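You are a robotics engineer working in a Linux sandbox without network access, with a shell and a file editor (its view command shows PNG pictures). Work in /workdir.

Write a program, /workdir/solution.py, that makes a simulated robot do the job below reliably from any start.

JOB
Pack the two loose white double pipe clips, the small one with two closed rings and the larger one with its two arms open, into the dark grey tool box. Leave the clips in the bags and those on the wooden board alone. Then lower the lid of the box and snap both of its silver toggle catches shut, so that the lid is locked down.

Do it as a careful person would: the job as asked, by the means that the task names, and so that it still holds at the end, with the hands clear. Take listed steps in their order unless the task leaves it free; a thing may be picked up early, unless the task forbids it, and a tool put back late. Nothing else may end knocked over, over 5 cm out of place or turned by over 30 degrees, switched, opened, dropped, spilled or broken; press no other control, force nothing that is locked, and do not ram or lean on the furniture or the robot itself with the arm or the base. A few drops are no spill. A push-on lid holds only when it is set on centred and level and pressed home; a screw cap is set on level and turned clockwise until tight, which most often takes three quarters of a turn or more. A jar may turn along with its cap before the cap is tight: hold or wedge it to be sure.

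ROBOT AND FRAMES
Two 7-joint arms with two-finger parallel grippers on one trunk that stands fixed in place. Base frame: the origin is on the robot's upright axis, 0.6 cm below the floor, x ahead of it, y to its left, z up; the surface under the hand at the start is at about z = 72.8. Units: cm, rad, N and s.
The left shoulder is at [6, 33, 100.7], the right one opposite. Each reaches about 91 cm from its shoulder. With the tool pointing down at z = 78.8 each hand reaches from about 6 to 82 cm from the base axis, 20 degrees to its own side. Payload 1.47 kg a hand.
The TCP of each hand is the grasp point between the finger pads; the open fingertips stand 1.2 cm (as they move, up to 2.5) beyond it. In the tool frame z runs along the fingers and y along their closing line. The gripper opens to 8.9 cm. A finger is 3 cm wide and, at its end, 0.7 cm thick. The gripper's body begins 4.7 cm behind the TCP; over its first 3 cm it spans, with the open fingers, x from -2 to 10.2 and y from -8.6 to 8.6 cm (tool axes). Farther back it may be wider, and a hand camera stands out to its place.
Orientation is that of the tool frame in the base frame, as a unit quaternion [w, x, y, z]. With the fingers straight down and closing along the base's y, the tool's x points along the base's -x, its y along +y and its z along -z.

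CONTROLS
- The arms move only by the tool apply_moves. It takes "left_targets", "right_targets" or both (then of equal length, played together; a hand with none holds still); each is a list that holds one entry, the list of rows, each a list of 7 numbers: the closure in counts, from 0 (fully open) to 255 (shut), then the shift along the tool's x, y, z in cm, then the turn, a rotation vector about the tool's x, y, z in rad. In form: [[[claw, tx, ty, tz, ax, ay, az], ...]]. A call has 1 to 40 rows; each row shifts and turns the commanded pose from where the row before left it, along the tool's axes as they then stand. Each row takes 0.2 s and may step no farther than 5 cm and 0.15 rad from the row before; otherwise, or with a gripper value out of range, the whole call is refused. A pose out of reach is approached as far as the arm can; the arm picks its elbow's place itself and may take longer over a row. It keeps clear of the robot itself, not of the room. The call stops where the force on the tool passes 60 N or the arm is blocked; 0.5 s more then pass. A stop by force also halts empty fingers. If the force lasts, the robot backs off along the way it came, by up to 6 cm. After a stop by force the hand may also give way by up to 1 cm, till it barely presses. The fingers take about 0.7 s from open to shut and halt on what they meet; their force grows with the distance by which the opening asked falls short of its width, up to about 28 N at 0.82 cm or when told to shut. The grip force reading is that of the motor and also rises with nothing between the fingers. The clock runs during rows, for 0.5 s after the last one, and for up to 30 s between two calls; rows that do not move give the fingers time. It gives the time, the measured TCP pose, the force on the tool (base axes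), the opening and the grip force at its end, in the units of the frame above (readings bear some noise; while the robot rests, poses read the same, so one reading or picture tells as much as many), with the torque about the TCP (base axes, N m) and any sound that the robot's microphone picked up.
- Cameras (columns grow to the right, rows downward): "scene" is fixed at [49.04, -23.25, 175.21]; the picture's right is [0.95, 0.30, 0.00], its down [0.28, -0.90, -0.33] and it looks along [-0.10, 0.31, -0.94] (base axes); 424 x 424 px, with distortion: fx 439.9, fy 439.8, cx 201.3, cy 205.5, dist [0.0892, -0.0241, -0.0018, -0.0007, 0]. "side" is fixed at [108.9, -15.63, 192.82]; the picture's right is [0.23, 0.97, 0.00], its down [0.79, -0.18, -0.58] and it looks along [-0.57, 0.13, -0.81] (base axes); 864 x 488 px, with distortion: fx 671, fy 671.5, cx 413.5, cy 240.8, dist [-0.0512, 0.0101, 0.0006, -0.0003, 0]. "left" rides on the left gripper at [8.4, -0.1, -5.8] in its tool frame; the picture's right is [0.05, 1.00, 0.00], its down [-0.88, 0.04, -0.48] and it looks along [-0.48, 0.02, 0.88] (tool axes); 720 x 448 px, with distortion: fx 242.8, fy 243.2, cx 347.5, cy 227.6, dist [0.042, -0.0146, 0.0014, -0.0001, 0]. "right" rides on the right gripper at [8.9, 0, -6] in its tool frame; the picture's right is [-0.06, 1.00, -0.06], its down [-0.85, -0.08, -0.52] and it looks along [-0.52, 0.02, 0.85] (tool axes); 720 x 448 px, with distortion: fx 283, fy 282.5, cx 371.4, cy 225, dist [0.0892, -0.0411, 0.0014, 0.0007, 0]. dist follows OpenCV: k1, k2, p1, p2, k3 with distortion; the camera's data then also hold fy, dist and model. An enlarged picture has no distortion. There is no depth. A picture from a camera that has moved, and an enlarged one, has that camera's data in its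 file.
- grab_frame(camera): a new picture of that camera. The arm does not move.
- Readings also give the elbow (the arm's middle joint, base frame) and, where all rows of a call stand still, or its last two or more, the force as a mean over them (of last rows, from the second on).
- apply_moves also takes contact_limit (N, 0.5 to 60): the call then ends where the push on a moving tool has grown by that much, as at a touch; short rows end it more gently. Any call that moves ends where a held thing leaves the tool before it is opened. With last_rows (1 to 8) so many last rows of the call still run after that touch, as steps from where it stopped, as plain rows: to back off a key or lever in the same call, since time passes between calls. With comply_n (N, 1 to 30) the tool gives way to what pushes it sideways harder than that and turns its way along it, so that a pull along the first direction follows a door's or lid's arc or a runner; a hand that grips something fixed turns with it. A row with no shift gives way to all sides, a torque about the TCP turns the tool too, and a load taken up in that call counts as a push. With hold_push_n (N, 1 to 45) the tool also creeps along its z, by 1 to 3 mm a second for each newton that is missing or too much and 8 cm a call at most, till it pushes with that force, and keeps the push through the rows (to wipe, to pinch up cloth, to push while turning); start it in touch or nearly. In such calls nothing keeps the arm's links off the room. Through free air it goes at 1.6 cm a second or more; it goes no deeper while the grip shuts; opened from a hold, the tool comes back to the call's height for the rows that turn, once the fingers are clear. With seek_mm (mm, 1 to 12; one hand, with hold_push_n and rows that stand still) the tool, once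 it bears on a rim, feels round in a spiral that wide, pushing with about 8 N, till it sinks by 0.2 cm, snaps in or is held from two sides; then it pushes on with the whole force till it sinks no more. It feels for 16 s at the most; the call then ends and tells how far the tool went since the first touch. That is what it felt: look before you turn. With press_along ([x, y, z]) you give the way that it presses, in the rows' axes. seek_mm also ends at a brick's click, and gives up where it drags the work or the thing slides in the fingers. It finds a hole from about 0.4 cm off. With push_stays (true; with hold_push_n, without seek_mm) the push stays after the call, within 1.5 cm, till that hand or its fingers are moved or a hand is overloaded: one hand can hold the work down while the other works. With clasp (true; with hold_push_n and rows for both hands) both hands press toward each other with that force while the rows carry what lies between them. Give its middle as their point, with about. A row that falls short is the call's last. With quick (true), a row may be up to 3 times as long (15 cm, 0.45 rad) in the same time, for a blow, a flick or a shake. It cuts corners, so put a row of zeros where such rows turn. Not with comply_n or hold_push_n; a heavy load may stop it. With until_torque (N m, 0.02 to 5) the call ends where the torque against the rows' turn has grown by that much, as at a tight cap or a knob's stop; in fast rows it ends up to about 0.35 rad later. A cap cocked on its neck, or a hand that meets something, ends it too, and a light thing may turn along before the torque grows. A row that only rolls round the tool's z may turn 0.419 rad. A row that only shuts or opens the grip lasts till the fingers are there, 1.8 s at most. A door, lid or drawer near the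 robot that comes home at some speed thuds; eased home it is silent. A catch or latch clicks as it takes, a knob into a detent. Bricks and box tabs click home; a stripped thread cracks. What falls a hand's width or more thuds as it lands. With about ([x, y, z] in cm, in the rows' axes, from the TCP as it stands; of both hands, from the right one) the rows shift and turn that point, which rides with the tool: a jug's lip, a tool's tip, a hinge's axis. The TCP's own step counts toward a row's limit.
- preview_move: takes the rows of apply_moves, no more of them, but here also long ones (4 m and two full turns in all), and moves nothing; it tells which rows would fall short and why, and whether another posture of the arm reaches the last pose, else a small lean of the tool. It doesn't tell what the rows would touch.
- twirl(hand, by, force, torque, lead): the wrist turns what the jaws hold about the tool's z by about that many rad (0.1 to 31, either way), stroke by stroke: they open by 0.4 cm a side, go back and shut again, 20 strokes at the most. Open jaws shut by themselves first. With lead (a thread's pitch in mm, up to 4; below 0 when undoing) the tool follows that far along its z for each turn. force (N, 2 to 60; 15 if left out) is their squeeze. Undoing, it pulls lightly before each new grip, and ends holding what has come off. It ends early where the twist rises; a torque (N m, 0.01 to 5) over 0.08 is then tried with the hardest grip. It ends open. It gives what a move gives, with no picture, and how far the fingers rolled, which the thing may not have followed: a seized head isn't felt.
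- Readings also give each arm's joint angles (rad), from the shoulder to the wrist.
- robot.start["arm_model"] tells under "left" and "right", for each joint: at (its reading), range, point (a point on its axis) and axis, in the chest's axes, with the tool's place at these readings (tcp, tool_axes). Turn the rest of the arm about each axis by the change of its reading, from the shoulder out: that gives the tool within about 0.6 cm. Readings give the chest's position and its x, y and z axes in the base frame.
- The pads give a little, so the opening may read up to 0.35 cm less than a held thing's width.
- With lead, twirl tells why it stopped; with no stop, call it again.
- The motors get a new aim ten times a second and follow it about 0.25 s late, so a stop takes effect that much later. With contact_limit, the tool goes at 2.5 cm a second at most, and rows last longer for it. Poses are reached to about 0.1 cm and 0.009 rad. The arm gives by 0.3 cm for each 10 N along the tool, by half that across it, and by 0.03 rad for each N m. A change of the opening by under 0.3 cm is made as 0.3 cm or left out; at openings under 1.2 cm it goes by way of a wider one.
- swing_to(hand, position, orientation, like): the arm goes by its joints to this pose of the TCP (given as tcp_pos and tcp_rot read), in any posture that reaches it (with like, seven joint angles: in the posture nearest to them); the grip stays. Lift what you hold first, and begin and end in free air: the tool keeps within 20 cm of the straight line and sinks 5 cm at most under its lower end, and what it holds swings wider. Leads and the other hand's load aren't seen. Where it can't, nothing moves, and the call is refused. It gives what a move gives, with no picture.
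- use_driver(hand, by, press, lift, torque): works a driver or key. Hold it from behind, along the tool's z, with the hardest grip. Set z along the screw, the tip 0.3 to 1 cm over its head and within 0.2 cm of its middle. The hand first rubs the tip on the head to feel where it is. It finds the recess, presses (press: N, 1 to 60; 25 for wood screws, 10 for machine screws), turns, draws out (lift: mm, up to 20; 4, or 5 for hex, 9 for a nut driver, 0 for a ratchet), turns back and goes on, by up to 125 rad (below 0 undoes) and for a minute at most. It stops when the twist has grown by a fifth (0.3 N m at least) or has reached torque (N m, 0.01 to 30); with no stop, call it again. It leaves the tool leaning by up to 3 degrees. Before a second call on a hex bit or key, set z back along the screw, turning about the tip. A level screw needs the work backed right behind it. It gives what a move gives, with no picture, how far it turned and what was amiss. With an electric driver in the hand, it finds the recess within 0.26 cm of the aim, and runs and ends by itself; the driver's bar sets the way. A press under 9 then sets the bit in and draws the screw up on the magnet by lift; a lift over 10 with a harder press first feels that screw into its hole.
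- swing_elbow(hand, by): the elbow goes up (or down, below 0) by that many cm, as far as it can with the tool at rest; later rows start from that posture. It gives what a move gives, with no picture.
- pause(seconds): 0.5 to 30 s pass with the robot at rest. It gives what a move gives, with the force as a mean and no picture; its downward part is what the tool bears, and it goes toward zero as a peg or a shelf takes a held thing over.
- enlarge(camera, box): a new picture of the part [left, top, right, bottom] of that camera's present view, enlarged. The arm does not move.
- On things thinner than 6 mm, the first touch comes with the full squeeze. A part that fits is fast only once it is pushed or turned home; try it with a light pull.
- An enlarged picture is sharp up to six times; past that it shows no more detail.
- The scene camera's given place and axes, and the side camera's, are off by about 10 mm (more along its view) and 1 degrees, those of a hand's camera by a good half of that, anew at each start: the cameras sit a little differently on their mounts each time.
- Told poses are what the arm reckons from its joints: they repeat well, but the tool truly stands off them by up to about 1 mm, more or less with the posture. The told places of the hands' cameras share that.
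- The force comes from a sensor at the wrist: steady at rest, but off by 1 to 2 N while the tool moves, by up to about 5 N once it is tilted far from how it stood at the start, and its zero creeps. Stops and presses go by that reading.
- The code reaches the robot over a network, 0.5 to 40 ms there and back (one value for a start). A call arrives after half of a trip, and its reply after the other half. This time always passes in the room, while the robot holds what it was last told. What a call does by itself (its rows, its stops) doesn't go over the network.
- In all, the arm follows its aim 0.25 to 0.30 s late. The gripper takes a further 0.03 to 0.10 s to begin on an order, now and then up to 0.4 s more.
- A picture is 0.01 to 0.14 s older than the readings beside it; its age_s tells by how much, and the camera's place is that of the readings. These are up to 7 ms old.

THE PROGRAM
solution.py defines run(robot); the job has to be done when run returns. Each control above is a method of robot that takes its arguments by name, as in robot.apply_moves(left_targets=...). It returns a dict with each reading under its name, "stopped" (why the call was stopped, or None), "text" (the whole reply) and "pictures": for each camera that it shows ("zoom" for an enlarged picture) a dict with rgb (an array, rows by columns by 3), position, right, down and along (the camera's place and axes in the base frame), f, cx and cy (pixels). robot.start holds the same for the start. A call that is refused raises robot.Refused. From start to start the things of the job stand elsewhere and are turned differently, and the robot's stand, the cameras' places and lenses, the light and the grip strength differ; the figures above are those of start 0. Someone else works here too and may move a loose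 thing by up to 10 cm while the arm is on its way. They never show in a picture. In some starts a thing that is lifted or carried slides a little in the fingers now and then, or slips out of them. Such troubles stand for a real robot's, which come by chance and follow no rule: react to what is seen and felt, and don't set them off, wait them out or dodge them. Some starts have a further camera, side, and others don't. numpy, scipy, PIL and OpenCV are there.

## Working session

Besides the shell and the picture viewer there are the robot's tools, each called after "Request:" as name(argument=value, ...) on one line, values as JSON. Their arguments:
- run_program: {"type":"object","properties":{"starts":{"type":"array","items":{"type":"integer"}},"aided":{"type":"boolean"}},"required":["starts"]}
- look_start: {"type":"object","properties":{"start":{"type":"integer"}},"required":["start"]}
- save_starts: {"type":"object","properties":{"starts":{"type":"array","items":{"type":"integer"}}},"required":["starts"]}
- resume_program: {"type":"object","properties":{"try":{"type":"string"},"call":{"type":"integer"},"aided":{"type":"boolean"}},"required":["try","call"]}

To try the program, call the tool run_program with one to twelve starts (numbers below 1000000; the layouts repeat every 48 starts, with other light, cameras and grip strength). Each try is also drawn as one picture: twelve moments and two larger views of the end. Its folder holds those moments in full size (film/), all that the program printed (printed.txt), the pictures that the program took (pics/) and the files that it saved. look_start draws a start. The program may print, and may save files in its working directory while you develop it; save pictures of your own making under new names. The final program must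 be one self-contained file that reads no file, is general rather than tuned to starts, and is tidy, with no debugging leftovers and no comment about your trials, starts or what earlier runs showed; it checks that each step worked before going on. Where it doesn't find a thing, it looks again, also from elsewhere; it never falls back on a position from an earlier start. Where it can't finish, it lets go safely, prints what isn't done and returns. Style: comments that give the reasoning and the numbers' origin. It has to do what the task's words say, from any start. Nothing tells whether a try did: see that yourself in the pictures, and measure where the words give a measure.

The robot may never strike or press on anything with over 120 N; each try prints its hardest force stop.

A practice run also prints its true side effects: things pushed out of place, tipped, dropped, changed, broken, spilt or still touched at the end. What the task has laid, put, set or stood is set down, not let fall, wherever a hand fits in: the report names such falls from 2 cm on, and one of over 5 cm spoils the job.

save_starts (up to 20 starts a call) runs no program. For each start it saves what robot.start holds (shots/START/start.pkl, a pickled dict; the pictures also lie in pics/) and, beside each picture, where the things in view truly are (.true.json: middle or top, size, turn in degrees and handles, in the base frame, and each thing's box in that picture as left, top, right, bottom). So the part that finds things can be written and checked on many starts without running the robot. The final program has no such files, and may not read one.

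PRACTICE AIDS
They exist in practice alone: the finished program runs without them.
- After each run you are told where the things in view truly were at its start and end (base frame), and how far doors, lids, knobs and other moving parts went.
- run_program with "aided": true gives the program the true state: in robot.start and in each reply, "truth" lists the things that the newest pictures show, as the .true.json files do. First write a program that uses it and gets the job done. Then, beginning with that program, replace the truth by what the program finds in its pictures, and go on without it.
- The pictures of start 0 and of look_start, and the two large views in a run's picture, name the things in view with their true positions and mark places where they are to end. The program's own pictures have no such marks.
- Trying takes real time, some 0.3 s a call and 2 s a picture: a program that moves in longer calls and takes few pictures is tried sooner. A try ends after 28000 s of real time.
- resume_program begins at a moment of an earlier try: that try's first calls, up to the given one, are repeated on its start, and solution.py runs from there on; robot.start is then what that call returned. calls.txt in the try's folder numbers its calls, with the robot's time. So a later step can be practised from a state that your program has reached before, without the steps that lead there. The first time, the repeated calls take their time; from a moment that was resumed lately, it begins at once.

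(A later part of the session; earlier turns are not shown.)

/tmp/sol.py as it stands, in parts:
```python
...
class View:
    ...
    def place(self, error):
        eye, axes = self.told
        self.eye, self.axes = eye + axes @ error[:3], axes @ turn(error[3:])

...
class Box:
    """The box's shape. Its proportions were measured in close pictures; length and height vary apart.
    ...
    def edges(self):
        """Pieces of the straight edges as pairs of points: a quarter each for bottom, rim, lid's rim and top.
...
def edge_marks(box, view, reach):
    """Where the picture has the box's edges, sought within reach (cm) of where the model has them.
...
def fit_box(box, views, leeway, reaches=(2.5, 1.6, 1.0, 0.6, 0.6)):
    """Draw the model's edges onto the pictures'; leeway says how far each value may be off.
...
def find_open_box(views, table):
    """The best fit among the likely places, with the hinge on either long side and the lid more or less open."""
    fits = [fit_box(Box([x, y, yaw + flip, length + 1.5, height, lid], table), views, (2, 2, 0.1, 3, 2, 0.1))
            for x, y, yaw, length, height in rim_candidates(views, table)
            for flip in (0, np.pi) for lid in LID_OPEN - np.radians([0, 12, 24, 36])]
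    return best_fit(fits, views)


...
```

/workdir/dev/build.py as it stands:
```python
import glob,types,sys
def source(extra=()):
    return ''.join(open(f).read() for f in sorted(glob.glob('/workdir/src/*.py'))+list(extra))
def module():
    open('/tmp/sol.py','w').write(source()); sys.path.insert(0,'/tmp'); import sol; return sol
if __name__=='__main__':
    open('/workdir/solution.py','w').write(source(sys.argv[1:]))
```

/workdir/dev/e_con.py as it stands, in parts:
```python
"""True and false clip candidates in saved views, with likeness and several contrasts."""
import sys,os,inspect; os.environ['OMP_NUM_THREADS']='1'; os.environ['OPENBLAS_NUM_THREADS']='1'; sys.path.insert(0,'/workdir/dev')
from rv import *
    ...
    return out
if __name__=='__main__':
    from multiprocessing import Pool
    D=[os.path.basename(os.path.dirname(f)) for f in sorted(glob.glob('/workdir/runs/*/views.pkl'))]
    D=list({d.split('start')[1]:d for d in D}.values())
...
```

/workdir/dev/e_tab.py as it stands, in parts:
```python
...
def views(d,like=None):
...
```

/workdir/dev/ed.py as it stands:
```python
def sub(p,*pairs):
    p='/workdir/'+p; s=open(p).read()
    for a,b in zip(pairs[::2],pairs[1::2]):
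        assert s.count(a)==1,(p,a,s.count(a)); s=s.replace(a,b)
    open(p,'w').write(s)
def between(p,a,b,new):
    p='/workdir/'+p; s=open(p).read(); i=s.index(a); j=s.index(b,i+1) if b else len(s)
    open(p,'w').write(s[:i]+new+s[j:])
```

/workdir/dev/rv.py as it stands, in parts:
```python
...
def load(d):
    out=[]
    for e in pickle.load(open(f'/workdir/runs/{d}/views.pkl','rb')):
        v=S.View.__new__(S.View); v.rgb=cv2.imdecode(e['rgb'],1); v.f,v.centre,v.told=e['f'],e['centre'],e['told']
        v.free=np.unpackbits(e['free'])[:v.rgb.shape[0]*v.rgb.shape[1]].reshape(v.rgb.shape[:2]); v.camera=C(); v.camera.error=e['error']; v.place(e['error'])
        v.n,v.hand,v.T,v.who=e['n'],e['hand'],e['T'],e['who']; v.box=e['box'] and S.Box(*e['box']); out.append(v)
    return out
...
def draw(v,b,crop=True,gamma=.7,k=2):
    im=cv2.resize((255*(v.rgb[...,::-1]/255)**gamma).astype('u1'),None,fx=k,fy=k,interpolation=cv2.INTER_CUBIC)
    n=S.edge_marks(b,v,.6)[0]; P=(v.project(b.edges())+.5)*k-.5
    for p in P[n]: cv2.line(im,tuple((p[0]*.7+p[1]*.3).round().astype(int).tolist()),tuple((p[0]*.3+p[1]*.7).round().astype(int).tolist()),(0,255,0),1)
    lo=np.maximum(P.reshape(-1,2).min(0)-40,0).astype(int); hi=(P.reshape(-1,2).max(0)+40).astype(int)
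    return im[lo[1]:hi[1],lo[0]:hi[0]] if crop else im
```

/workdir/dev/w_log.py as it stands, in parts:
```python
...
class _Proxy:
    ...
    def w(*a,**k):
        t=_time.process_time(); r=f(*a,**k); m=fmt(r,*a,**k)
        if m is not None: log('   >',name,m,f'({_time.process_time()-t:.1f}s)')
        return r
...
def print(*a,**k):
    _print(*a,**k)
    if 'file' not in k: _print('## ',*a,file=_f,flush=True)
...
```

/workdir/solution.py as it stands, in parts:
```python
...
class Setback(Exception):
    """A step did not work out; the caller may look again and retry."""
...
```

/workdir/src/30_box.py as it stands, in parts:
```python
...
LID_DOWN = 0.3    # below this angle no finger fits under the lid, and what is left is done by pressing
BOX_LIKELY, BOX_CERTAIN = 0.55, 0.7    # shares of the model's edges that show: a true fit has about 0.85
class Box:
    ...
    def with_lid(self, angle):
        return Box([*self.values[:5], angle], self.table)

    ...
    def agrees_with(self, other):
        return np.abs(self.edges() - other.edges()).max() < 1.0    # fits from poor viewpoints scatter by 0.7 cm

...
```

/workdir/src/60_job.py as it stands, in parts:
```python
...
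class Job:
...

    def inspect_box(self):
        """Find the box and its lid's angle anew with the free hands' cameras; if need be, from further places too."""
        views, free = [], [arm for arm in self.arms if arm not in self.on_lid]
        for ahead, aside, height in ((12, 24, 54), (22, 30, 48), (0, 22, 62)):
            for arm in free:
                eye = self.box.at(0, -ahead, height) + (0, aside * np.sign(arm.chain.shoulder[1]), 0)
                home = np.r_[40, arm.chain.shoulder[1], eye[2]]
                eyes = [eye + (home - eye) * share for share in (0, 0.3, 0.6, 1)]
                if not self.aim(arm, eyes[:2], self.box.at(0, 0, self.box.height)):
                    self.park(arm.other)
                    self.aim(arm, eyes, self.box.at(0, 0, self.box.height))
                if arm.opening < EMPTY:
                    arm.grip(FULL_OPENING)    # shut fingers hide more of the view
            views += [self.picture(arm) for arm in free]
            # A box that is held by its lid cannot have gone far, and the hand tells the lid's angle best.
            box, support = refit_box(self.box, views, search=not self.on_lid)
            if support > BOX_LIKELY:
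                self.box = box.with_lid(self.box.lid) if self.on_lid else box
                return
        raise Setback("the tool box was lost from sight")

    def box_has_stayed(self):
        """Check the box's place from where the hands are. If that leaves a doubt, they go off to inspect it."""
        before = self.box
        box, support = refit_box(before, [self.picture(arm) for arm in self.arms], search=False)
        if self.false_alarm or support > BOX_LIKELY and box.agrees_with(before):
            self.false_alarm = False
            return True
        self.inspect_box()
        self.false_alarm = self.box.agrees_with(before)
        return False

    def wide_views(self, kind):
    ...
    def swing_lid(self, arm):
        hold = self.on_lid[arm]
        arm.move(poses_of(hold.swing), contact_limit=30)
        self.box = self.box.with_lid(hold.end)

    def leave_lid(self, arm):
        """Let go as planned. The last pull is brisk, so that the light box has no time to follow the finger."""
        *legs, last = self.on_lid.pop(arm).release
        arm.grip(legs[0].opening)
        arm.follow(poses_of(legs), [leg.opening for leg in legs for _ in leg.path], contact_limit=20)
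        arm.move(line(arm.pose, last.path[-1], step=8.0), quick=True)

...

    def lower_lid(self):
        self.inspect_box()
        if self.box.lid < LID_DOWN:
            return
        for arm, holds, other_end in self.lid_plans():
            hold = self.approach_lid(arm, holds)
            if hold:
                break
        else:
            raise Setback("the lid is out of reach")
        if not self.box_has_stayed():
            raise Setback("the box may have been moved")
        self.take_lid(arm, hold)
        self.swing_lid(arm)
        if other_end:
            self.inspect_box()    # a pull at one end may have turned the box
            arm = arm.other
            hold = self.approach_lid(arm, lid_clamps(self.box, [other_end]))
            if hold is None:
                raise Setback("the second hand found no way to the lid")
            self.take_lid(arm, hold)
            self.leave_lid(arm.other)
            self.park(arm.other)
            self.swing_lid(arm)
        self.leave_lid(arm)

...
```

View /workdir/runs/040_start149310/film.png

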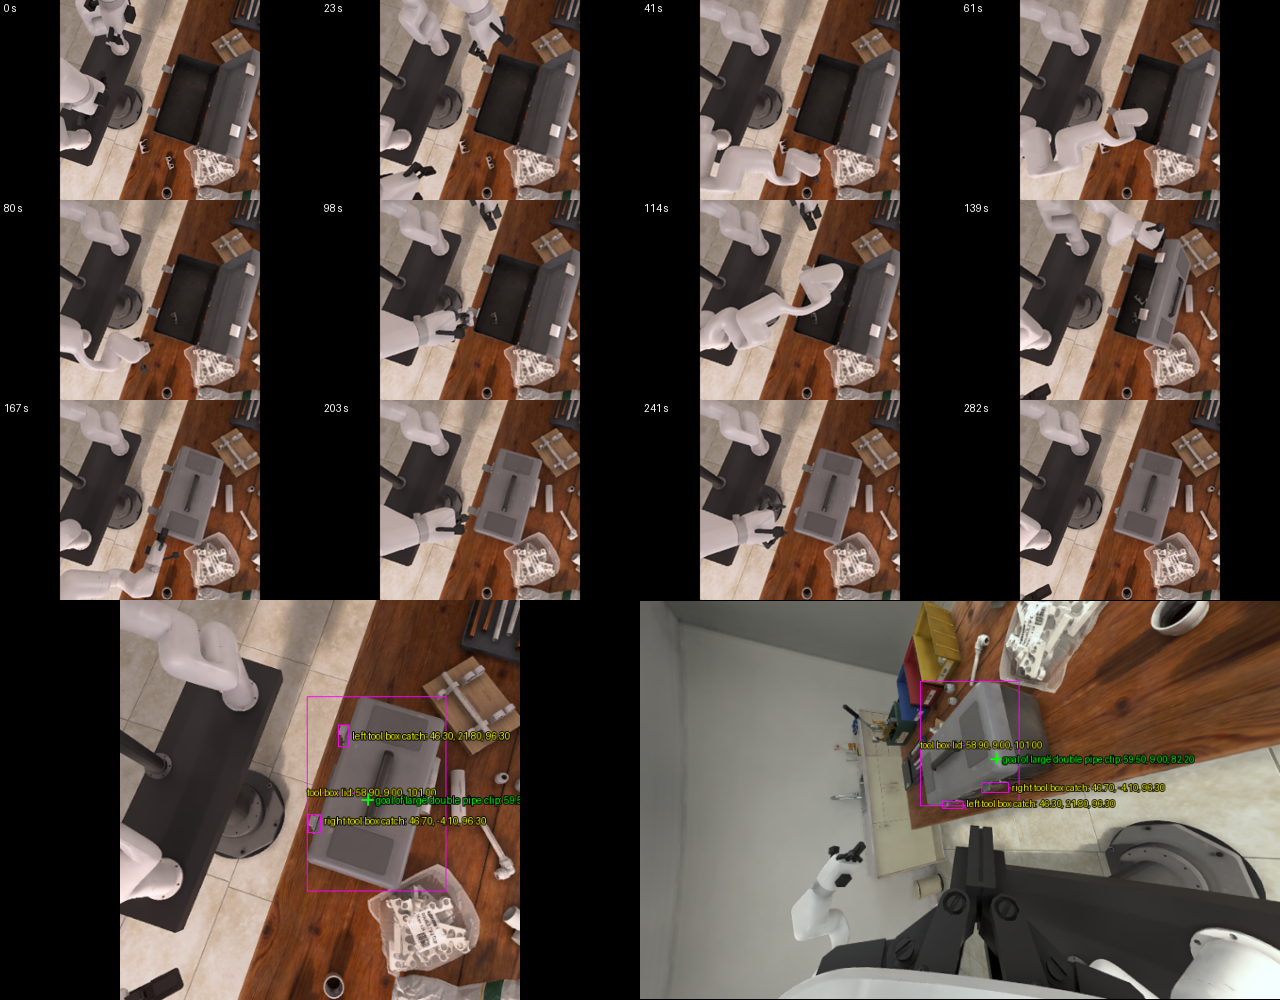

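```bash
cd /workdir && cat src/30_box.py; cat dev/rv.py; cat dev/w_log.py | head -120
```

```text
# --------------------------------------------------------------------------- the tool box
LID_OPEN = np.radians(105)    # the lid's and the levers' end stops, from pictures of the box
LEVER_OPEN = np.radians(80)
LID_DOWN = 0.3    # below this angle no finger fits under the lid, and what is left is done by pressing
BOX_LIKELY, BOX_CERTAIN = 0.55, 0.7    # shares of the model's edges that show: a true fit has about 0.85


class Box:
    """The box's shape. Its proportions were measured in close pictures; length and height vary apart.

    Its axes: along (the length), back (toward the hinge) and up. The lid's: lengthwise, out (from the hinge
    to its front edge) and top (out of its outer face). A side is +1 or -1, along the length.
    """

    def __init__(self, values, table):
        self.values, self.table = np.array(values, float), table
        x, y, yaw, self.length, self.height, self.lid = self.values
        self.foot = np.array([x, y, table])
        self.back, self.along = heading(yaw), heading(yaw - np.pi / 2)
        self.axes = np.column_stack([self.along, self.back, UP])
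        self.half_width, self.lid_width, self.lid_height = 0.26 * self.length, 0.525 * self.length, 0.435 * self.height
        self.hinge = self.at(0, 0.265 * self.length, self.height)
        self.floor = table + 0.42
        self.lever_length, self.lever_width = 0.41 * self.height, 0.085 * self.length

    def at(self, along, back, up):
        return self.foot + self.axes @ (along, back, up)

    def with_lid(self, angle):
        return Box([*self.values[:5], angle], self.table)

    @property
    def lid_axes(self):
        cos, sin = np.cos(self.lid), np.sin(self.lid)
        return np.column_stack([-self.along, UP * sin - self.back * cos, UP * cos + self.back * sin])

    def pivot(self, side):
        return self.at(side * 0.28 * self.length, -0.266 * self.length, 0.792 * self.height)

    def lever(self, angle):
        """The direction of a catch's lever, which stands upright when shut."""
        return UP * np.cos(angle) - self.back * np.sin(angle)

    def body_block(self):
        half = self.length / 2
        return block(self.foot, self.axes, (-half, half), (-self.half_width, self.half_width), (0, self.height - 0.1))

    def lid_block(self):
        half = self.length / 2
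        return block(self.hinge, self.lid_axes, (-half, half), (0.01 * half, self.lid_width), (0, self.lid_height))

    def lid_blocks(self):
        """The lid with its carrying handle, and the lip and the two keepers on its front."""
        length, origin, axes = self.length, self.hinge, self.lid_axes
        front = (self.lid_width, 0.545 * length), (-0.11 * self.height, 0.2 * self.height)
        return [self.lid_block(), block(origin, axes, (-0.33 * length, 0.33 * length), *front),
                block(origin, axes, (-0.21 * length, 0.21 * length), (0.23 * length, 0.3 * length),
                      (self.lid_height, self.lid_height + 3.5))]

    def lever_block(self, side):
        """All the room that a catch's lever may take, wherever it stands."""
        half, reach = self.lever_width / 2, self.lever_length + 0.2
        return block(self.pivot(side), self.axes, (-half, half), (-reach, 0), (-0.3, reach))

    def blocks(self, hollow=False):
        body = [self.body_block()]
        if hollow:
            long, wide = np.outer((self.length / 2, self.half_width), (-1, 1))
            high = 0, self.height
            body = [block(self.foot, self.axes, (end, end * 0.97), wide, high) for end in long]
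            body += [block(self.foot, self.axes, long, (side, side * 0.94), high) for side in wide]
        return body + self.lid_blocks() + [self.lever_block(-1), self.lever_block(1)]

    def covers(self, point):
        along, back, _ = (point - self.foot) @ self.axes
        return abs(along) < self.length / 2 and abs(back) < self.half_width

    def agrees_with(self, other):
        return np.abs(self.edges() - other.edges()).max() < 1.0    # fits from poor viewpoints scatter by 0.7 cm

    def edges(self):
        """Pieces of the straight edges as pairs of points: a quarter each for bottom, rim, lid's rim and top.

        In pictures open rims show 0.7 % of the length inside the outline, the rounded bottom and top 1.2 %.
        """
        pieces, marks = [], (np.linspace(-0.88, 0.88, 7), np.linspace(-0.78, 0.78, 4))
        wall = 0.007 if self.lid > LID_DOWN else 0
        for (middle, axes, half), rim in ((self.body_block(), 1), (self.lid_block(), -1)):
            for level, side in itertools.product((-1, 1), repeat=2):
                inset = self.length * np.array((wall, wall, 0) if level == rim else (0.012, 0.012, 0.005))
                ends = [[(t, side, level) for t in pair] for pair in zip(marks[0], marks[0][1:])]
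                ends += [[(side, t, level) for t in pair] for pair in zip(marks[1], marks[1][1:])]
                pieces.append(middle + np.array(ends) * (half - inset) @ axes.T)
        return np.vstack(pieces)


def hidden(points, eye, blocks, inset=0.3):
    """Which points lie behind one of the blocks (made smaller by the inset), as seen from the eye."""
    behind = np.zeros(points.shape[:-1], bool)
    for middle, axes, half in blocks:
        start, way = (eye - middle) @ axes, (points - eye) @ axes + 1e-9
        bounds = np.stack([(inset - half - start) / way, (half - inset - start) / way])
        enter, leave = bounds.min(axis=0).max(axis=-1), bounds.max(axis=0).min(axis=-1)
        behind |= (enter < leave) & (enter < 1) & (leave > 0)
    return behind


def rim_candidates(views, table):
    """Places where the open box may stand: rectangles at rim height that are dark inside on all four sides."""
    cell, found = 0.5, []
    for height in (11.0, 12.7, 14.4):
        grid = level_grid((-15, 125), (-60, 80), table + height, cell)
        total, count = np.full(grid.shape[:2], 0.1 * np.log(100)), np.full(grid.shape[:2], 0.1)
        for view in views:
            rgb, seen = view.colours(grid)
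            total += seen * np.log(np.clip(rgb.max(axis=2), 0, 110) + 15.0)
            count += seen
        size = len(grid)
        for degrees in range(0, 180, 3):
            spin = cv2.getRotationMatrix2D((size / 2, size / 2), degrees, 1)
            light, sighted = (cv2.warpAffine(part.astype(np.float32), spin, (size, size))
                              for part in (total / count, count > 0.6 * len(views)))
            for length in np.arange(32, 51, 2.0):
                spans, score = (0.52 * length / cell, length / cell), sighted
                for axis, band in ((1, (3, int(spans[1]))), (0, (int(spans[0]), 3))):
                    mean = cv2.blur(light, band)
                    step = np.roll(mean, -2, axis) - np.roll(mean, 2, axis)
                    for side in (-1, 1):
                        score = score * np.maximum(side * np.roll(step, -side * round(spans[1 - axis] / 2), axis), 0)
                row, column = np.unravel_index(score.argmax(), score.shape)
                x, y = grid[0, 0, :2] + cell * cv2.invertAffineTransform(spin) @ (column, row, 1)
                found.append((score.max(), x, y, np.radians(degrees), length, height))
    kept = []
    for _, *place in sorted(found, reverse=True):
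        if all(np.hypot(place[0] - other[0], place[1] - other[1]) > 4 for other in kept):
            kept.append(place)
    return kept[:3]


def edge_marks(box, view, reach):
    """Where the picture has the box's edges, sought within reach (cm) of where the model has them.

    Gives the numbers of the pieces in sight, their normals and places along these in pixels, and their contrast.
    """
    pieces = box.edges()
    ends = view.project(pieces)
    depth = (pieces.mean(axis=1) - view.eye) @ view.axes[:, 2]
    tangent = ends[:, 1] - ends[:, 0]
    # The lid's rounded top edges show only on its outline, where the sight line goes on past them.
    sighted = pieces.copy()
    sighted[-len(pieces) // 4:] += 0.1 * (pieces[-len(pieces) // 4:] - view.eye)
    seen = (view.sample(view.free, ends).all(axis=1) & (depth > 8) & (np.linalg.norm(tangent, axis=1) > 5)
            & ~hidden(sighted, view.eye, (box.body_block(), box.lid_block()), 0.015 * box.length).any(axis=1))
    if box.lid < LID_DOWN:    # catches, keepers and lip break up the shut box's front edges
        seen &= (pieces.mean(axis=1) - box.foot) @ box.back > -0.9 * box.half_width
    if not seen.any():
        return np.zeros(0, int), np.zeros((0, 2)), np.zeros(0), np.zeros(0)
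    ends, tangent, pixels_per_cm = ends[seen], tangent[seen], view.f / depth[seen]
    normal = tangent[:, ::-1] * (1, -1) / np.linalg.norm(tangent, axis=1, keepdims=True)
    offsets = np.arange(-reach - 0.3, reach + 0.31, 0.05)
    pixels = (ends[:, None, None, 0] + np.linspace(0, 1, 12)[:, None, None] * tangent[:, None, None]
              + offsets[:, None] * (normal * pixels_per_cm[:, None])[:, None, None])
    profile = view.sample(view.rgb, pixels.reshape(-1, len(offsets), 2)).reshape(*pixels.shape[:3], 3).mean(axis=1)
    # The root evens out the contrast of dark and of bright edges.
    profile = cv2.GaussianBlur(np.sqrt(profile), (9, 1), 1.5)
    slope = np.linalg.norm(profile[:, 8:-4] - profile[:, 4:-8], axis=2)
    slope *= view.sample(view.free, pixels[:, 6, 12:]) * view.sample(view.free, pixels[:, 6, :-12])
    best = (slope * np.exp(-(offsets[6:-6] / reach) ** 2)).argmax(axis=1)
    places = np.sum(ends.mean(axis=1) * normal, axis=1) + offsets[6:-6][best] * pixels_per_cm
    return np.flatnonzero(seen), normal, places, slope[np.arange(len(best)), best]


def fit_box(box, views, leeway, reaches=(2.5, 1.6, 1.0, 0.6, 0.6)):
    """Draw the model's edges onto the pictures'; leeway says how far each value may be off.

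    Returns the box and the share of its edges in sight that the pictures bear out.
    """
    first, leeway = box.values, np.array(leeway)

    def misses(steps):
        middles = Box(first + steps * leeway, box.table).edges().mean(axis=1)
        return np.concatenate([(np.sum(view.project(middles[numbers]) * normal, axis=1) - places)
                               * ((middles[numbers] - view.eye) @ view.axes[:, 2]) / view.f
                               for view, (numbers, normal, places, _) in zip(views, marks)])

    steps = np.zeros(6)
    for reach in reaches:
        marks = [edge_marks(box, view, reach) for view in views]
        weight = np.clip(np.concatenate([mark[3] for mark in marks]) / 1.5, 0, 1)    # the wood's grain gives about 0.4
        if len(weight) < 8:
            return box, 0.0
        cap = reach / 3    # a mark that is farther off than this is likely another thing's edge
        steps = least_squares(lambda s: np.r_[weight * cap * np.arctan(misses(s) / cap), 0.05 * s], steps, max_nfev=8).x
        box = Box(first + steps * leeway, box.table)
    # A few pieces may match by chance; a fair view of the box has 28 or more.
    return box, float(np.sum(weight * (np.abs(misses(steps)) < 0.3)) / max(len(weight), 28))


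def best_fit(fits, views):
    """The fit with most edges borne out beyond chance (0.4). By its share alone, a lid put out of sight might win."""
    return max(fits, key=lambda fit: (fit[1] - 0.4) * sum(len(edge_marks(fit[0], view, 0.6)[0]) for view in views))


def find_open_box(views, table):
    """The best fit among the likely places, with the hinge on either long side and the lid more or less open."""
    fits = [fit_box(Box([x, y, yaw + flip, length + 1.5, height, lid], table), views, (2, 2, 0.1, 3, 2, 0.1))
            for x, y, yaw, length, height in rim_candidates(views, table)
            for flip in (0, np.pi) for lid in LID_OPEN - np.radians([0, 12, 24, 36])]
    return best_fit(fits, views)


def refit_box(box, views, search):
    """Fit a box of known size anew: as it was, and with search also at other lid angles and up to 12 cm away."""
    def fit_from(place, lid):
        lid, play = (0, 0.001) if lid < LID_DOWN else (lid, 0.15)
        return fit_box(Box([*(box.values[:3] + place), box.length, box.height, lid], box.table), views,
                       (2, 2, 0.1, 0.01, 0.01, play))

    here = [(0, 0, 0)]
    around = [(x, y, yaw) for x in range(-12, 13, 4) for y in range(-12, 13, 4) for yaw in (-0.5, -0.25, 0, 0.25, 0.5)
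              if np.hypot(x, y) < 13]
    best = fit_from(here[0], box.lid)
    fallen_shut = [0] if box.lid > 0.005 else []
    for places, lids in ((here, np.linspace(0, LID_OPEN, 11)), (around, [box.lid]), (around, fallen_shut)):
        if search and best[1] < BOX_CERTAIN:
            best = best_fit([best] + [fit_from(place, lid) for place in places for lid in lids], views)
    return best
"""Views saved by the wrapper."""
import sys,pickle,glob,cv2,numpy as np; sys.path.insert(0,'/workdir/dev')
import build; S=build.module(); from ov import truebox; from mont import mont
np.set_printoptions(precision=2,suppress=True,linewidth=200)
class C: pass
def load(d):
    out=[]
    for e in pickle.load(open(f'/workdir/runs/{d}/views.pkl','rb')):
        v=S.View.__new__(S.View); v.rgb=cv2.imdecode(e['rgb'],1); v.f,v.centre,v.told=e['f'],e['centre'],e['told']
        v.free=np.unpackbits(e['free'])[:v.rgb.shape[0]*v.rgb.shape[1]].reshape(v.rgb.shape[:2]); v.camera=C(); v.camera.error=e['error']; v.place(e['error'])
        v.n,v.hand,v.T,v.who=e['n'],e['hand'],e['T'],e['who']; v.box=e['box'] and S.Box(*e['box']); out.append(v)
    return out
def true_box(v,s):
    tb=truebox(s); (x,y),yaw,_=v.T['B']
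    return S.Box([x,y,tb[3] if abs((np.degrees(tb[3])-90-yaw+180)%360-180)<.8 else np.radians(yaw+90),tb[4],tb[5],np.radians(v.T['lid'])],tb[2])
def draw(v,b,crop=True,gamma=.7,k=2):
    im=cv2.resize((255*(v.rgb[...,::-1]/255)**gamma).astype('u1'),None,fx=k,fy=k,interpolation=cv2.INTER_CUBIC)
    n=S.edge_marks(b,v,.6)[0]; P=(v.project(b.edges())+.5)*k-.5
    for p in P[n]: cv2.line(im,tuple((p[0]*.7+p[1]*.3).round().astype(int).tolist()),tuple((p[0]*.3+p[1]*.7).round().astype(int).tolist()),(0,255,0),1)
    lo=np.maximum(P.reshape(-1,2).min(0)-40,0).astype(int); hi=(P.reshape(-1,2).max(0)+40).astype(int)
    return im[lo[1]:hi[1],lo[0]:hi[0]] if crop else im


# ======================= development wrapper (not part of the final program)
import pickle,time as _time,inspect as _inspect,traceback as _tb
_f=open('log.txt','w'); _D=[]
def log(*a): print(*a,file=_f,flush=True)
np.set_printoptions(precision=2,suppress=True,linewidth=220)
class _Proxy:
    def __init__(s,r): s.r=r; s.start=r.start; s.Refused=r.Refused; s.n=0; s.T={}; s.tr(r.start,False)
    def tr(s,rep,show=True):
        o=[]
        for t in rep.get('truth') or []:
            k={'small double pipe clip':'S','large double pipe clip':'L','tool box':'B','tool box lid':'lid','left tool box catch':'cl','right tool box catch':'cr'}.get(t['name'])
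            if not k: continue
            v=t.get('now') if k in('lid','cl','cr') else (tuple(t.get('top',t.get('centre'))[:2 if k=='B' else 3]),t.get('yaw'),t.get('tilt') or 0)
            if s.T.get(k)!=v: s.T[k]=v; o.append(f'{k}={v}'.replace('(','').replace(')','').replace(' ',''))
        return ' '.join(o)
    def __getattr__(s,name):
        def call(**kw):
            s.n+=1; who='/'.join([f.function for f in _inspect.stack(0)[1:8] if f.function not in('follow','move','go','attempt','do','run','_run','_run_code','_run_module_code','run_path','w','<genexpr>','<module>')][:3][::-1])
            try: r=getattr(s.r,name)(**kw)
            except s.r.Refused as e: log(s.n,who,'REFUSED',e); raise
            h=next((h for h in('left','right') if h+'_targets' in kw),kw.get('hand'))
            if name=='preview_move':
                if 'fall short' in r['text']: log(s.n,who,'PREVIEW',h,r['text'][:230].replace('\n',' '))
            elif h: log(s.n,f"t{r['time']:.0f}",who,h[0].upper(),len(kw.get(h+'_targets',[[]])[0]),np.array(r[h+'_tcp_pos']),'F',np.round(r[h+'_force'],1),'op',r[h+'_opening'],('STOP:'+r['stopped'].split(': ',1)[-1][:32]) if r['stopped'] else '',('HEARD:'+str(r['heard'])) if r.get('heard') else '',' | '.join(l for l in r['text'].splitlines() if any(w in l for w in ('short','reach','itself')))[:200],s.tr(r))
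            else: log(s.n,who,kw.get('camera'),s.tr(r))
            return r
        return call
def _wrap(owner,name,fmt):
    g=globals() if owner is None else None; f=g[name] if g else getattr(owner,name)
    def w(*a,**k):
        t=_time.process_time(); r=f(*a,**k); m=fmt(r,*a,**k)
        if m is not None: log('   >',name,m,f'({_time.process_time()-t:.1f}s)')
        return r
    if g: g[name]=w
    else: setattr(owner,name,w)
_bx=lambda r,*a,**k:f'{r[0].values*[1,1,57.3,1,1,57.3]} z{r[0].table:.2f} sup {r[1]:.2f}'
_wrap(None,'find_open_box',_bx); _wrap(None,'refit_box',_bx); _wrap(None,'calibrate',lambda r,*a:str(r))
_wrap(None,'match_clips',lambda r,v,k,c,rad,fine,*a:f'{k} {r[0].attitude} {r[0].middle} yaw {np.degrees(bearing(r[0].along)):.0f} len {r[0].length:.1f} score {r[0].score:.2f}' if fine else None)
_wrap(Arm,'feel',lambda r,*a,**k:str(r and round(r,2)))
_wrap(Job,'learn_table',lambda r,j,h:_bx((j.box,0)))
_wrap(Job,'approach_clip',lambda r,*a:f'w {r[1].width:.2f} cost {r[1].cost:.2f} z {r[1].holding[1][:,2]} x {r[1].holding[1][:,0]}')
_wrap(Job,'approach_catch',lambda r,j,*a:f'z {r[0].pose[1][:,2]@j.box.axes} holder {(r[2][0]-j.box.foot)@j.box.axes/j.box.length} z {r[2][1][:,2]@j.box.axes}')
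def _keep(r,j,arm,*a):
    _D.append(dict(n=j.robot.n,hand=arm.hand,rgb=cv2.imencode('.png',r.rgb)[1],free=np.packbits(r.free),f=r.f,centre=r.centre,told=r.told,error=r.camera.error.copy(),T=dict(j.robot.T),box=j.box and (j.box.values,j.box.table),who=[f.function for f in _inspect.stack(0)[2:7]]))
_wrap(Job,'picture',_keep)
_run=run; _print=print
def print(*a,**k):
    _print(*a,**k)
    if 'file' not in k: _print('## ',*a,file=_f,flush=True)
def run(robot):
    p=_Proxy(robot); log(p.T)
    try: _run(p)
    except Exception: log(_tb.format_exc()); raise
    finally: log('END',p.T,f'cpu {_time.process_time():.0f}'); pickle.dump(_D,open('views.pkl','wb'))
```

```bash
cd /workdir && cat > dev/t_fit.py <<'E'
import sys; sys.path.insert(0,'/workdir/dev')
from rv import *
V=load('040_start149310')
for ns in ((115,116),(124,125),(148,149)):
    vs=[v for v in V if v.n in ns]; b=vs[0].box
    print('prior',b.values*[1,1,57.3,1,1,57.3])
    for lid in (0,0.83):
        f,s=S.fit_box(S.Box([*b.values[:5],lid],b.table),vs,(2,2,.1,.01,.01,.15 if lid else .001))
        print(ns,f.values*[1,1,57.3,1,1,57.3],round(s,2),[len(S.edge_marks(f,v,.6)[0]) for v in vs])
    f,s=S.fit_box(S.Box([59.3,9.11,.8/57.3,*b.values[3:5],0],b.table),vs,(2,2,.1,.01,.01,.001),(.6,.6))
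    print('from true',f.values*[1,1,57.3,1,1,57.3],round(s,2),[len(S.edge_marks(f,v,.6)[0]) for v in vs])
    if ns[0]==115:
        ims=[draw(v,f,k=2) for v in vs]
        h=max(i.shape[0] for i in ims)
        cv2.imwrite('dev/o.png',np.hstack([np.pad(i,((0,h-i.shape[0]),(0,0),(0,0))) for i in ims]))
E
python3 dev/t_fit.py
```

```text
prior [59.5   8.96  0.89 46.26 14.42  0.  ]
(115, 116) [59.3   9.17  0.99 46.26 14.43  0.03] 0.69 [21, 14]
(115, 116) [58.91  9.42 -0.07 46.28 14.43 47.97] 0.57 [46, 41]
from true [59.28  9.17  1.03 46.26 14.43  0.03] 0.68 [21, 14]
prior [58.9   9.41 -0.06 46.28 14.44 47.65]
(124, 125) [59.3   9.13  0.85 46.28 14.44  0.03] 0.79 [18, 16]
(124, 125) [59.01  9.21  0.54 46.29 14.44 47.56] 0.54 [45, 39]
from true [59.3   9.13  0.85 46.28 14.44  0.03] 0.79 [18, 16]
prior [59.3   9.13  0.85 46.28 14.44  0.  ]
(148, 149) [59.29  9.11  0.78 46.29 14.44  0.  ] 0.88 [18, 14]
(148, 149) [58.96  9.34  0.17 46.3  14.44 46.97] 0.52 [47, 41]
from true [59.29  9.11  0.8  46.29 14.44 -0.  ] 0.88 [18, 14]
```

View /workdir/dev/o.png

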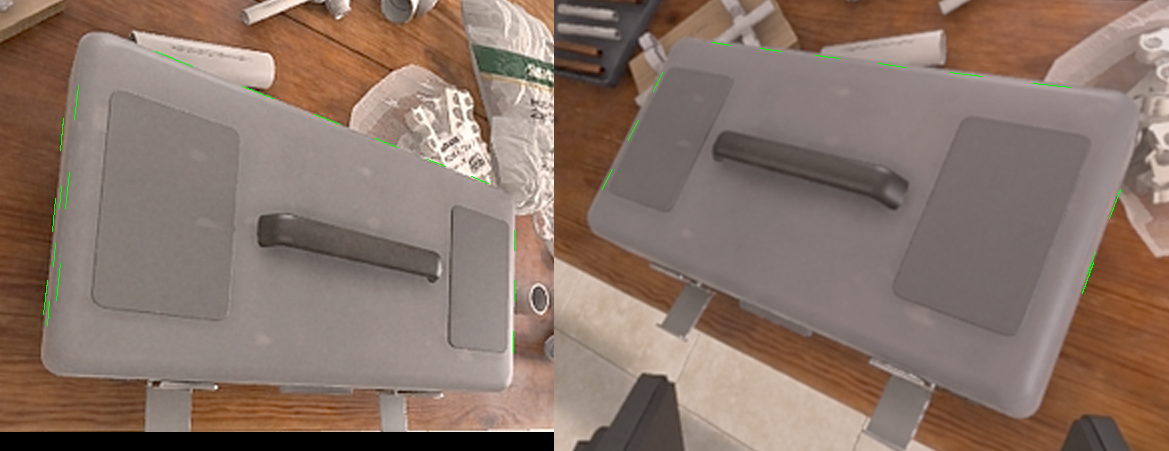

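```bash
cd /workdir && ls runs | cut -c1-3 | uniq -c | tail -16; ls runs/*/views.pkl | wc -l; ls runs/*13475*/; cat > dev/e_rank.py <<'E'
import sys,os; sys.path.insert(0,'/workdir/dev')
os.environ['OMP_NUM_THREADS']='1'; os.environ['OPENBLAS_NUM_THREADS']='1'
from rv import *
from multiprocessing import Pool
cv2.setNumThreads(1)
def one(d):
    try: V=load(d)
    except Exception as e: return []
    out=[]; G=[v for v in V if 'inspect_box' in v.who[:2]]
    for a,b in zip(G,G[1:]):
        if b.n!=a.n+1: continue
        vs=[a,b]; B=a.box; shut='snap' in a.who
        fits=[]
        for lid in np.linspace(0,S.LID_OPEN,11):
            l,p=(0,.001) if lid<S.LID_DOWN else (lid,.15)
            f,s=S.fit_box(S.Box([*B.values[:5],l],B.table),vs,(2,2,.1,.01,.01,p))
            fits.append((np.degrees(f.lid),s,sum(len(S.edge_marks(f,v,.6)[0]) for v in vs)))
        out.append((d,a.n,shut,fits))
    return out
if __name__=='__main__':
    ds=[p.split('/')[1] for p in sorted(glob.glob('runs/*/views.pkl')) if int(p[5:8])>=28]
    R=sum(Pool(2).map(one,ds),[]); pickle.dump(R,open('dev/rank.pkl','wb')); print(len(ds),len(R))
E
time python3 dev/e_rank.py
```

```text
      6 021
      1 022
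      1 023
      1 024
      6 025
      1 026
     12 027
      1 028
      7 029
      6 032
     11 033
      3 035
      2 037
     12 038
     12 039
     12 040
120
runs/027_start13475/:
calls.txt
film
film.png
log.txt
pics
printed.txt
solution.py
views.pkl

runs/029_start13475/:
calls.txt
film
film.png
log.txt
pics
printed.txt
solution.py
views.pkl
54 191
real	1m26.068s
user	2m44.126s
sys	0m0.954s
```

```bash
cd /workdir && cat > dev/e_rank2.py <<'E'
import pickle,numpy as np
R=pickle.load(open('dev/rank.pkl','rb'))
for name,m in [('share',lambda s,n:s),('.4n',lambda s,n:(s-.4)*n),('.5n',lambda s,n:(s-.5)*n),('.55n',lambda s,n:(s-.55)*n),('.4sq',lambda s,n:(s-.4)*n**.5),('.5sq',lambda s,n:(s-.5)*n**.5)]:
  for sh in (True,False):
    r=[]
    for d,n,shut,F in R:
        if shut!=sh: continue
        T=[f for f in F if abs(f[0]-(0 if shut else 105))<4]; W=[f for f in F if abs(f[0]-(0 if shut else 105))>8]
        if not T: print('no true',d,n); continue
        t=max(T,key=lambda f:m(*f[1:])); w=max(W,key=lambda f:m(*f[1:]))
        r.append((m(*w[1:])/m(*t[1:]),d[9:],np.round(t,2).tolist(),np.round(w,2).tolist()))
    r.sort(reverse=True); print(name,sh,len(r),[round(x[0],2) for x in r[:7]],r[0][1:],r[1][1:])
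E
python3 dev/e_rank2.py; grep -n "refit_box\|find_open" runs/027_start13475/log.txt | head -20
```

```text
share True 104 [0.88, 0.87, 0.87, 0.85, 0.8, 0.78, 0.75] ('149310', [0.03, 0.69, 35.0], [10.36, 0.61, 35.0]) ('149310', [0.0, 0.88, 32.0], [10.76, 0.76, 32.0])
no true 029_start14407 70
no true 029_start14423 38
no true 029_start14423 44
no true 029_start14423 50
no true 029_start14423 57
no true 029_start14423 63
no true 029_start14423 69
no true 029_start14423 75
no true 029_start14423 82
no true 029_start14423 88
no true 029_start14423 94
no true 029_start14423 100
no true 029_start14423 107
no true 029_start14423 113
no true 029_start14423 119
no true 029_start14423 125
no true 029_start14423 132
no true 029_start14423 138
no true 029_start14423 144
no true 029_start14423 150
no true 029_start14423 157
no true 029_start14423 163
no true 029_start14423 169
no true 029_start14423 175
no true 029_start14423 182
no true 029_start14423 188
no true 029_start14423 194
no true 029_start14423 200
no true 038_start103108 82
no true 038_start103108 94
no true 038_start103108 100
share False 56 [1.1, 1.03, 1.03, 0.98, 0.97, 0.95, 0.94] ('103108', [108.66, 0.61, 89.0], [0.0, 0.67, 27.0]) ('42', [104.64, 0.82, 103.0], [0.0, 0.85, 36.0])
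.4n True 104 [1.42, 1.1, 1.09, 0.99, 0.98, 0.97, 0.95] ('149310', [0.03, 0.69, 35.0], [47.65, 0.57, 87.0]) ('13475', [0.25, 0.8, 36.0], [51.54, 0.58, 86.0])
no true 029_start14407 70
no true 029_start14423 38
no true 029_start14423 44
no true 029_start14423 50
no true 029_start14423 57
no true 029_start14423 63
no true 029_start14423 69
no true 029_start14423 75
no true 029_start14423 82
no true 029_start14423 88
no true 029_start14423 94
no true 029_start14423 100
no true 029_start14423 107
no true 029_start14423 113
no true 029_start14423 119
no true 029_start14423 125
no true 029_start14423 132
no true 029_start14423 138
no true 029_start14423 144
no true 029_start14423 150
no true 029_start14423 157
no true 029_start14423 163
no true 029_start14423 169
no true 029_start14423 175
no true 029_start14423 182
no true 029_start14423 188
no true 029_start14423 194
no true 029_start14423 200
no true 038_start103108 82
no true 038_start103108 94
no true 038_start103108 100
.4n False 56 [0.9, 0.89, 0.83, 0.83, 0.83, 0.82, 0.81] ('133317', [104.73, 0.81, 73.0], [86.47, 0.75, 77.0]) ('103108', [108.66, 0.61, 89.0], [95.07, 0.58, 91.0])
.5n True 104 [0.87, 0.81, 0.7, 0.7, 0.68, 0.65, 0.64] ('149310', [0.03, 0.69, 35.0], [47.65, 0.57, 87.0]) ('13475', [0.25, 0.8, 36.0], [32.64, 0.62, 70.0])
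no true 029_start14407 70
no true 029_start14423 38
no true 029_start14423 44
no true 029_start14423 50
no true 029_start14423 57
no true 029_start14423 63
no true 029_start14423 69
no true 029_start14423 75
no true 029_start14423 82
no true 029_start14423 88
no true 029_start14423 94
no true 029_start14423 100
no true 029_start14423 107
no true 029_start14423 113
no true 029_start14423 119
no true 029_start14423 125
no true 029_start14423 132
no true 029_start14423 138
no true 029_start14423 144
no true 029_start14423 150
no true 029_start14423 157
no true 029_start14423 163
no true 029_start14423 169
no true 029_start14423 175
no true 029_start14423 182
no true 029_start14423 188
no true 029_start14423 194
no true 029_start14423 200
no true 038_start103108 82
no true 038_start103108 94
no true 038_start103108 100
.5n False 56 [0.85, 0.77, 0.76, 0.76, 0.74, 0.74, 0.74] ('133317', [104.73, 0.81, 73.0], [86.47, 0.75, 77.0]) ('103108', [108.66, 0.61, 89.0], [95.07, 0.58, 91.0])
.55n True 104 [0.65, 0.58, 0.58, 0.57, 0.47, 0.46, 0.41] ('149310', [0.0, 0.88, 32.0], [10.76, 0.76, 32.0]) ('13475', [0.25, 0.8, 36.0], [32.64, 0.62, 70.0])
no true 029_start14407 70
no true 029_start14423 38
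no true 029_start14423 44
no true 029_start14423 50
no true 029_start14423 57
no true 029_start14423 63
no true 029_start14423 69
no true 029_start14423 75
no true 029_start14423 82
no true 029_start14423 88
no true 029_start14423 94
no true 029_start14423 100
no true 029_start14423 107
no true 029_start14423 113
no true 029_start14423 119
no true 029_start14423 125
no true 029_start14423 132
no true 029_start14423 138
no true 029_start14423 144
no true 029_start14423 150
no true 029_start14423 157
no true 029_start14423 163
no true 029_start14423 169
no true 029_start14423 175
no true 029_start14423 182
no true 029_start14423 188
no true 029_start14423 194
no true 029_start14423 200
no true 038_start103108 82
no true 038_start103108 94
no true 038_start103108 100
.55n False 56 [0.81, 0.71, 0.7, 0.7, 0.69, 0.67, 0.67] ('133317', [104.73, 0.81, 73.0], [86.47, 0.75, 77.0]) ('135094', [104.74, 0.83, 87.0], [87.04, 0.74, 92.0])
.4sq True 104 [0.9, 0.79, 0.76, 0.74, 0.72, 0.69, 0.67] ('149310', [0.03, 0.69, 35.0], [47.65, 0.57, 87.0]) ('13475', [0.25, 0.8, 36.0], [32.64, 0.62, 70.0])
no true 029_start14407 70
no true 029_start14423 38
no true 029_start14423 44
no true 029_start14423 50
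no true 029_start14423 57
no true 029_start14423 63
no true 029_start14423 69
no true 029_start14423 75
no true 029_start14423 82
no true 029_start14423 88
no true 029_start14423 94
no true 029_start14423 100
no true 029_start14423 107
no true 029_start14423 113
no true 029_start14423 119
no true 029_start14423 125
no true 029_start14423 132
no true 029_start14423 138
no true 029_start14423 144
no true 029_start14423 150
no true 029_start14423 157
no true 029_start14423 163
no true 029_start14423 169
no true 029_start14423 175
no true 029_start14423 182
no true 029_start14423 188
no true 029_start14423 194
no true 029_start14423 200
no true 038_start103108 82
no true 038_start103108 94
no true 038_start103108 100
.4sq False 56 [0.88, 0.87, 0.81, 0.8, 0.79, 0.78, 0.78] ('103108', [108.66, 0.61, 89.0], [95.07, 0.58, 91.0]) ('133317', [104.73, 0.81, 73.0], [86.47, 0.75, 77.0])
.5sq True 104 [0.7, 0.65, 0.64, 0.58, 0.55, 0.48, 0.47] ('149310', [0.0, 0.88, 32.0], [10.76, 0.76, 32.0]) ('149310', [0.03, 0.79, 34.0], [9.47, 0.69, 34.0])
no true 029_start14407 70
no true 029_start14423 38
no true 029_start14423 44
no true 029_start14423 50
no true 029_start14423 57
no true 029_start14423 63
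no true 029_start14423 69
no true 029_start14423 75
no true 029_start14423 82
no true 029_start14423 88
no true 029_start14423 94
no true 029_start14423 100
no true 029_start14423 107
no true 029_start14423 113
no true 029_start14423 119
no true 029_start14423 125
no true 029_start14423 132
no true 029_start14423 138
no true 029_start14423 144
no true 029_start14423 150
no true 029_start14423 157
no true 029_start14423 163
no true 029_start14423 169
no true 029_start14423 175
no true 029_start14423 182
no true 029_start14423 188
no true 029_start14423 194
no true 029_start14423 200
no true 038_start103108 82
no true 038_start103108 94
no true 038_start103108 100
.5sq False 56 [0.84, 0.82, 0.74, 0.72, 0.72, 0.71, 0.71] ('103108', [108.66, 0.61, 89.0], [0.0, 0.67, 27.0]) ('133317', [104.73, 0.81, 73.0], [86.47, 0.75, 77.0])
13:   > find_open_box [ 65.62  12.17   0.46  44.85  12.24 104.43] z79.17 sup 0.82 (4.2s)
36:   > refit_box [ 65.56  12.18   0.44  44.72  12.22 105.86] z79.02 sup 0.72 (0.1s)
64:   > refit_box [ 65.51  12.1   -0.59  44.73  12.21 108.82] z79.02 sup 0.66 (0.1s)
69:   > refit_box [ 65.63  12.28   0.61  44.73  12.22 104.35] z79.02 sup 0.93 (0.1s)
73:   > refit_box [ 65.65  12.26   0.71  44.74  12.22 104.09] z79.02 sup 0.88 (0.1s)
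87:   > refit_box [ 65.6   12.3    0.54  44.73  12.22 104.49] z79.02 sup 0.92 (0.1s)
93:   > refit_box [ 65.49  12.26   0.73  44.74  12.23 105.68] z79.02 sup 0.71 (0.1s)
101:   > refit_box [59.39  6.82  0.89 44.73 12.22 -0.  ] z79.02 sup 0.72 (33.0s)
113:   > refit_box [ 65.54  12.41   1.39  44.73  12.22 104.56] z79.02 sup 0.94 (17.2s)
118:   > refit_box [ 65.45  12.37   1.54  44.74  12.23 105.6 ] z79.02 sup 0.68 (0.1s)
126:   > refit_box [59.54  6.86  1.7  44.73 12.22 -0.  ] z79.02 sup 0.73 (28.8s)
137:   > refit_box [ 65.45  12.49   2.1   44.73  12.21 104.67] z79.02 sup 0.93 (15.8s)
142:   > refit_box [ 65.35  12.47   2.25  44.74  12.22 105.51] z79.02 sup 0.70 (0.1s)
150:   > refit_box [59.91  6.99  1.25 44.73 12.21 -0.01] z79.02 sup 0.75 (28.9s)
161:   > refit_box [ 65.36  12.53   2.7   44.73  12.22 104.7 ] z79.02 sup 0.93 (16.4s)
166:   > refit_box [ 65.27  12.52   2.87  44.73  12.23 105.65] z79.02 sup 0.72 (0.1s)
174:   > refit_box [59.99  6.94  2.14 44.73 12.22 -0.  ] z79.02 sup 0.85 (28.0s)
185:   > refit_box [ 65.25  12.57   3.28  44.74  12.22 105.16] z79.02 sup 0.89 (15.3s)
190:   > refit_box [ 65.17  12.59   3.36  44.75  12.23 105.42] z79.02 sup 0.69 (0.1s)
198:   > refit_box [55.72  8.46  4.17 44.74 12.22 51.68] z79.02 sup 0.71 (15.8s)
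```

```bash
cd /workdir && python3 - <<'E'
import sys; sys.path.insert(0,'dev')
from ed import sub
sub('src/30_box.py',
'''    """The fit with most edges borne out beyond chance (0.4). By its share alone, a lid put out of sight might win."""
    return max(fits, key=lambda fit: (fit[1] - 0.4) * sum(len(edge_marks(fit[0], view, 0.6)[0]) for view in views))
''',
'''    """The fit with most edges borne out beyond the share that a wrong lid on the right body gets (about 0.53).

    By the share alone, a fit that puts the lid out of sight might win.
    """
    return max(fits, key=lambda fit: (fit[1] - 0.53) * sum(len(edge_marks(fit[0], view, 0.6)[0]) for view in views))
''')
sub('src/60_job.py',
'''        for ahead, aside, height in ((12, 24, 54), (22, 30, 48), (0, 22, 62)):
''',
'''        # A fit that says the box has changed needs more support, as long as there are other places to look from.
        for ahead, aside, height, needed in ((12, 24, 54, BOX_CERTAIN), (22, 30, 48, BOX_CERTAIN),
                                             (0, 22, 62, BOX_LIKELY)):
''',
'''            if support > BOX_LIKELY:
                self.box = box.with_lid(self.box.lid) if self.on_lid else box
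                return
''',
'''            if self.on_lid:
                box = box.with_lid(self.box.lid)
            if support > (BOX_LIKELY if box.agrees_with(self.box) else needed):
                self.box = box
                return
''',
'''    def lower_lid(self):
''',
'''    def check_lid_down(self):
        self.inspect_box()
        if self.box.lid > LID_DOWN:
            raise Setback("the lid has not come down")

    def lower_lid(self):
''',
'''            self.swing_lid(arm)
        self.leave_lid(arm)
''',
'''            self.swing_lid(arm)
        self.leave_lid(arm)
        self.check_lid_down()
''',
'''        self.inspect_box()
        if self.box.lid > LID_DOWN:
            raise Setback("the lid has not come down")
        arm, sweep, on_lid''',
'''        self.check_lid_down()    # this also finds the box anew, which each push at a catch may shift
        arm, sweep, on_lid''')
E
python3 dev/build.py && awk 'length>120' solution.py; python3 dev/build.py dev/w_log.py; grep -n "def check_lid_down" -A8 src/60_job.py
```

```text
399:    def check_lid_down(self):
400-        self.inspect_box()
401-        if self.box.lid > LID_DOWN:
402-            raise Setback("the lid has not come down")
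403-
404-    def lower_lid(self):
405-        self.inspect_box()
406-        if self.box.lid < LID_DOWN:
407-            return
```

```bash
cd /workdir && cat > dev/e_open.py <<'E'
import sys,os; sys.path.insert(0,'/workdir/dev')
os.environ['OMP_NUM_THREADS']='1'; os.environ['OPENBLAS_NUM_THREADS']='1'
from rv import *
from multiprocessing import Pool
cv2.setNumThreads(1)
def one(d):
    V=load(d); vs=[v for v in V if v.who[0]=='survey']; later=[v for v in V if v.box]
    if not later: return d,None
    cams={h:[v for v in V if v.hand==h][-1].camera.error for h in('left','right')}
    for v in vs: v.place(cams[v.hand])
    B=later[-1].box; keep=[]
    bf=S.best_fit
    S.best_fit=lambda fits,views:(keep.extend(fits),bf(fits,views))[1]
    b,s=S.find_open_box(vs,B.table); S.best_fit=bf
    n=lambda f:sum(len(S.edge_marks(f,v,.6)[0]) for v in vs)
    W=[f for f in keep if np.abs(f[0].edges()-b.edges()).max()>2]; w=bf(W,vs)
    return d,round(float(np.abs(b.edges()-later[0].box.edges()).max()),1),round(s,2),n(b),round(w[1],2),n(w[0])
if __name__=='__main__':
    ds=[p.split('/')[1] for p in sorted(glob.glob('runs/*/views.pkl')) if int(p[5:8])>=35]
    R=Pool(2).map(one,ds)
    for r in sorted(R,key=lambda r:-(r[4]-.53)*r[5]/((r[2]-.53)*r[3]))[:6]: print(r)
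    print(sorted(R,key=lambda r:-r[1])[:4])
E
time python3 dev/e_open.py
```

```text
('038_start110216', 0.2, 0.87, 208, 0.75, 217)
('039_start119101', 0.0, 0.89, 214, 0.76, 222)
('040_start149310', 0.3, 0.86, 180, 0.73, 195)
('040_start143979', 1.1, 0.79, 208, 0.69, 213)
('039_start117324', 0.2, 0.83, 209, 0.71, 217)
('039_start135094', 0.1, 0.85, 184, 0.71, 198)
[('040_start143979', 1.1, 0.79, 208, 0.69, 213), ('038_start103108', 1.0, 0.82, 219, 0.69, 224), ('038_start108439', 1.0, 0.92, 199, 0.68, 179), ('038_start101331', 0.8, 0.81, 241, 0.64, 246)]
real	1m44.176s
user	3m5.180s
sys	0m0.614s
```

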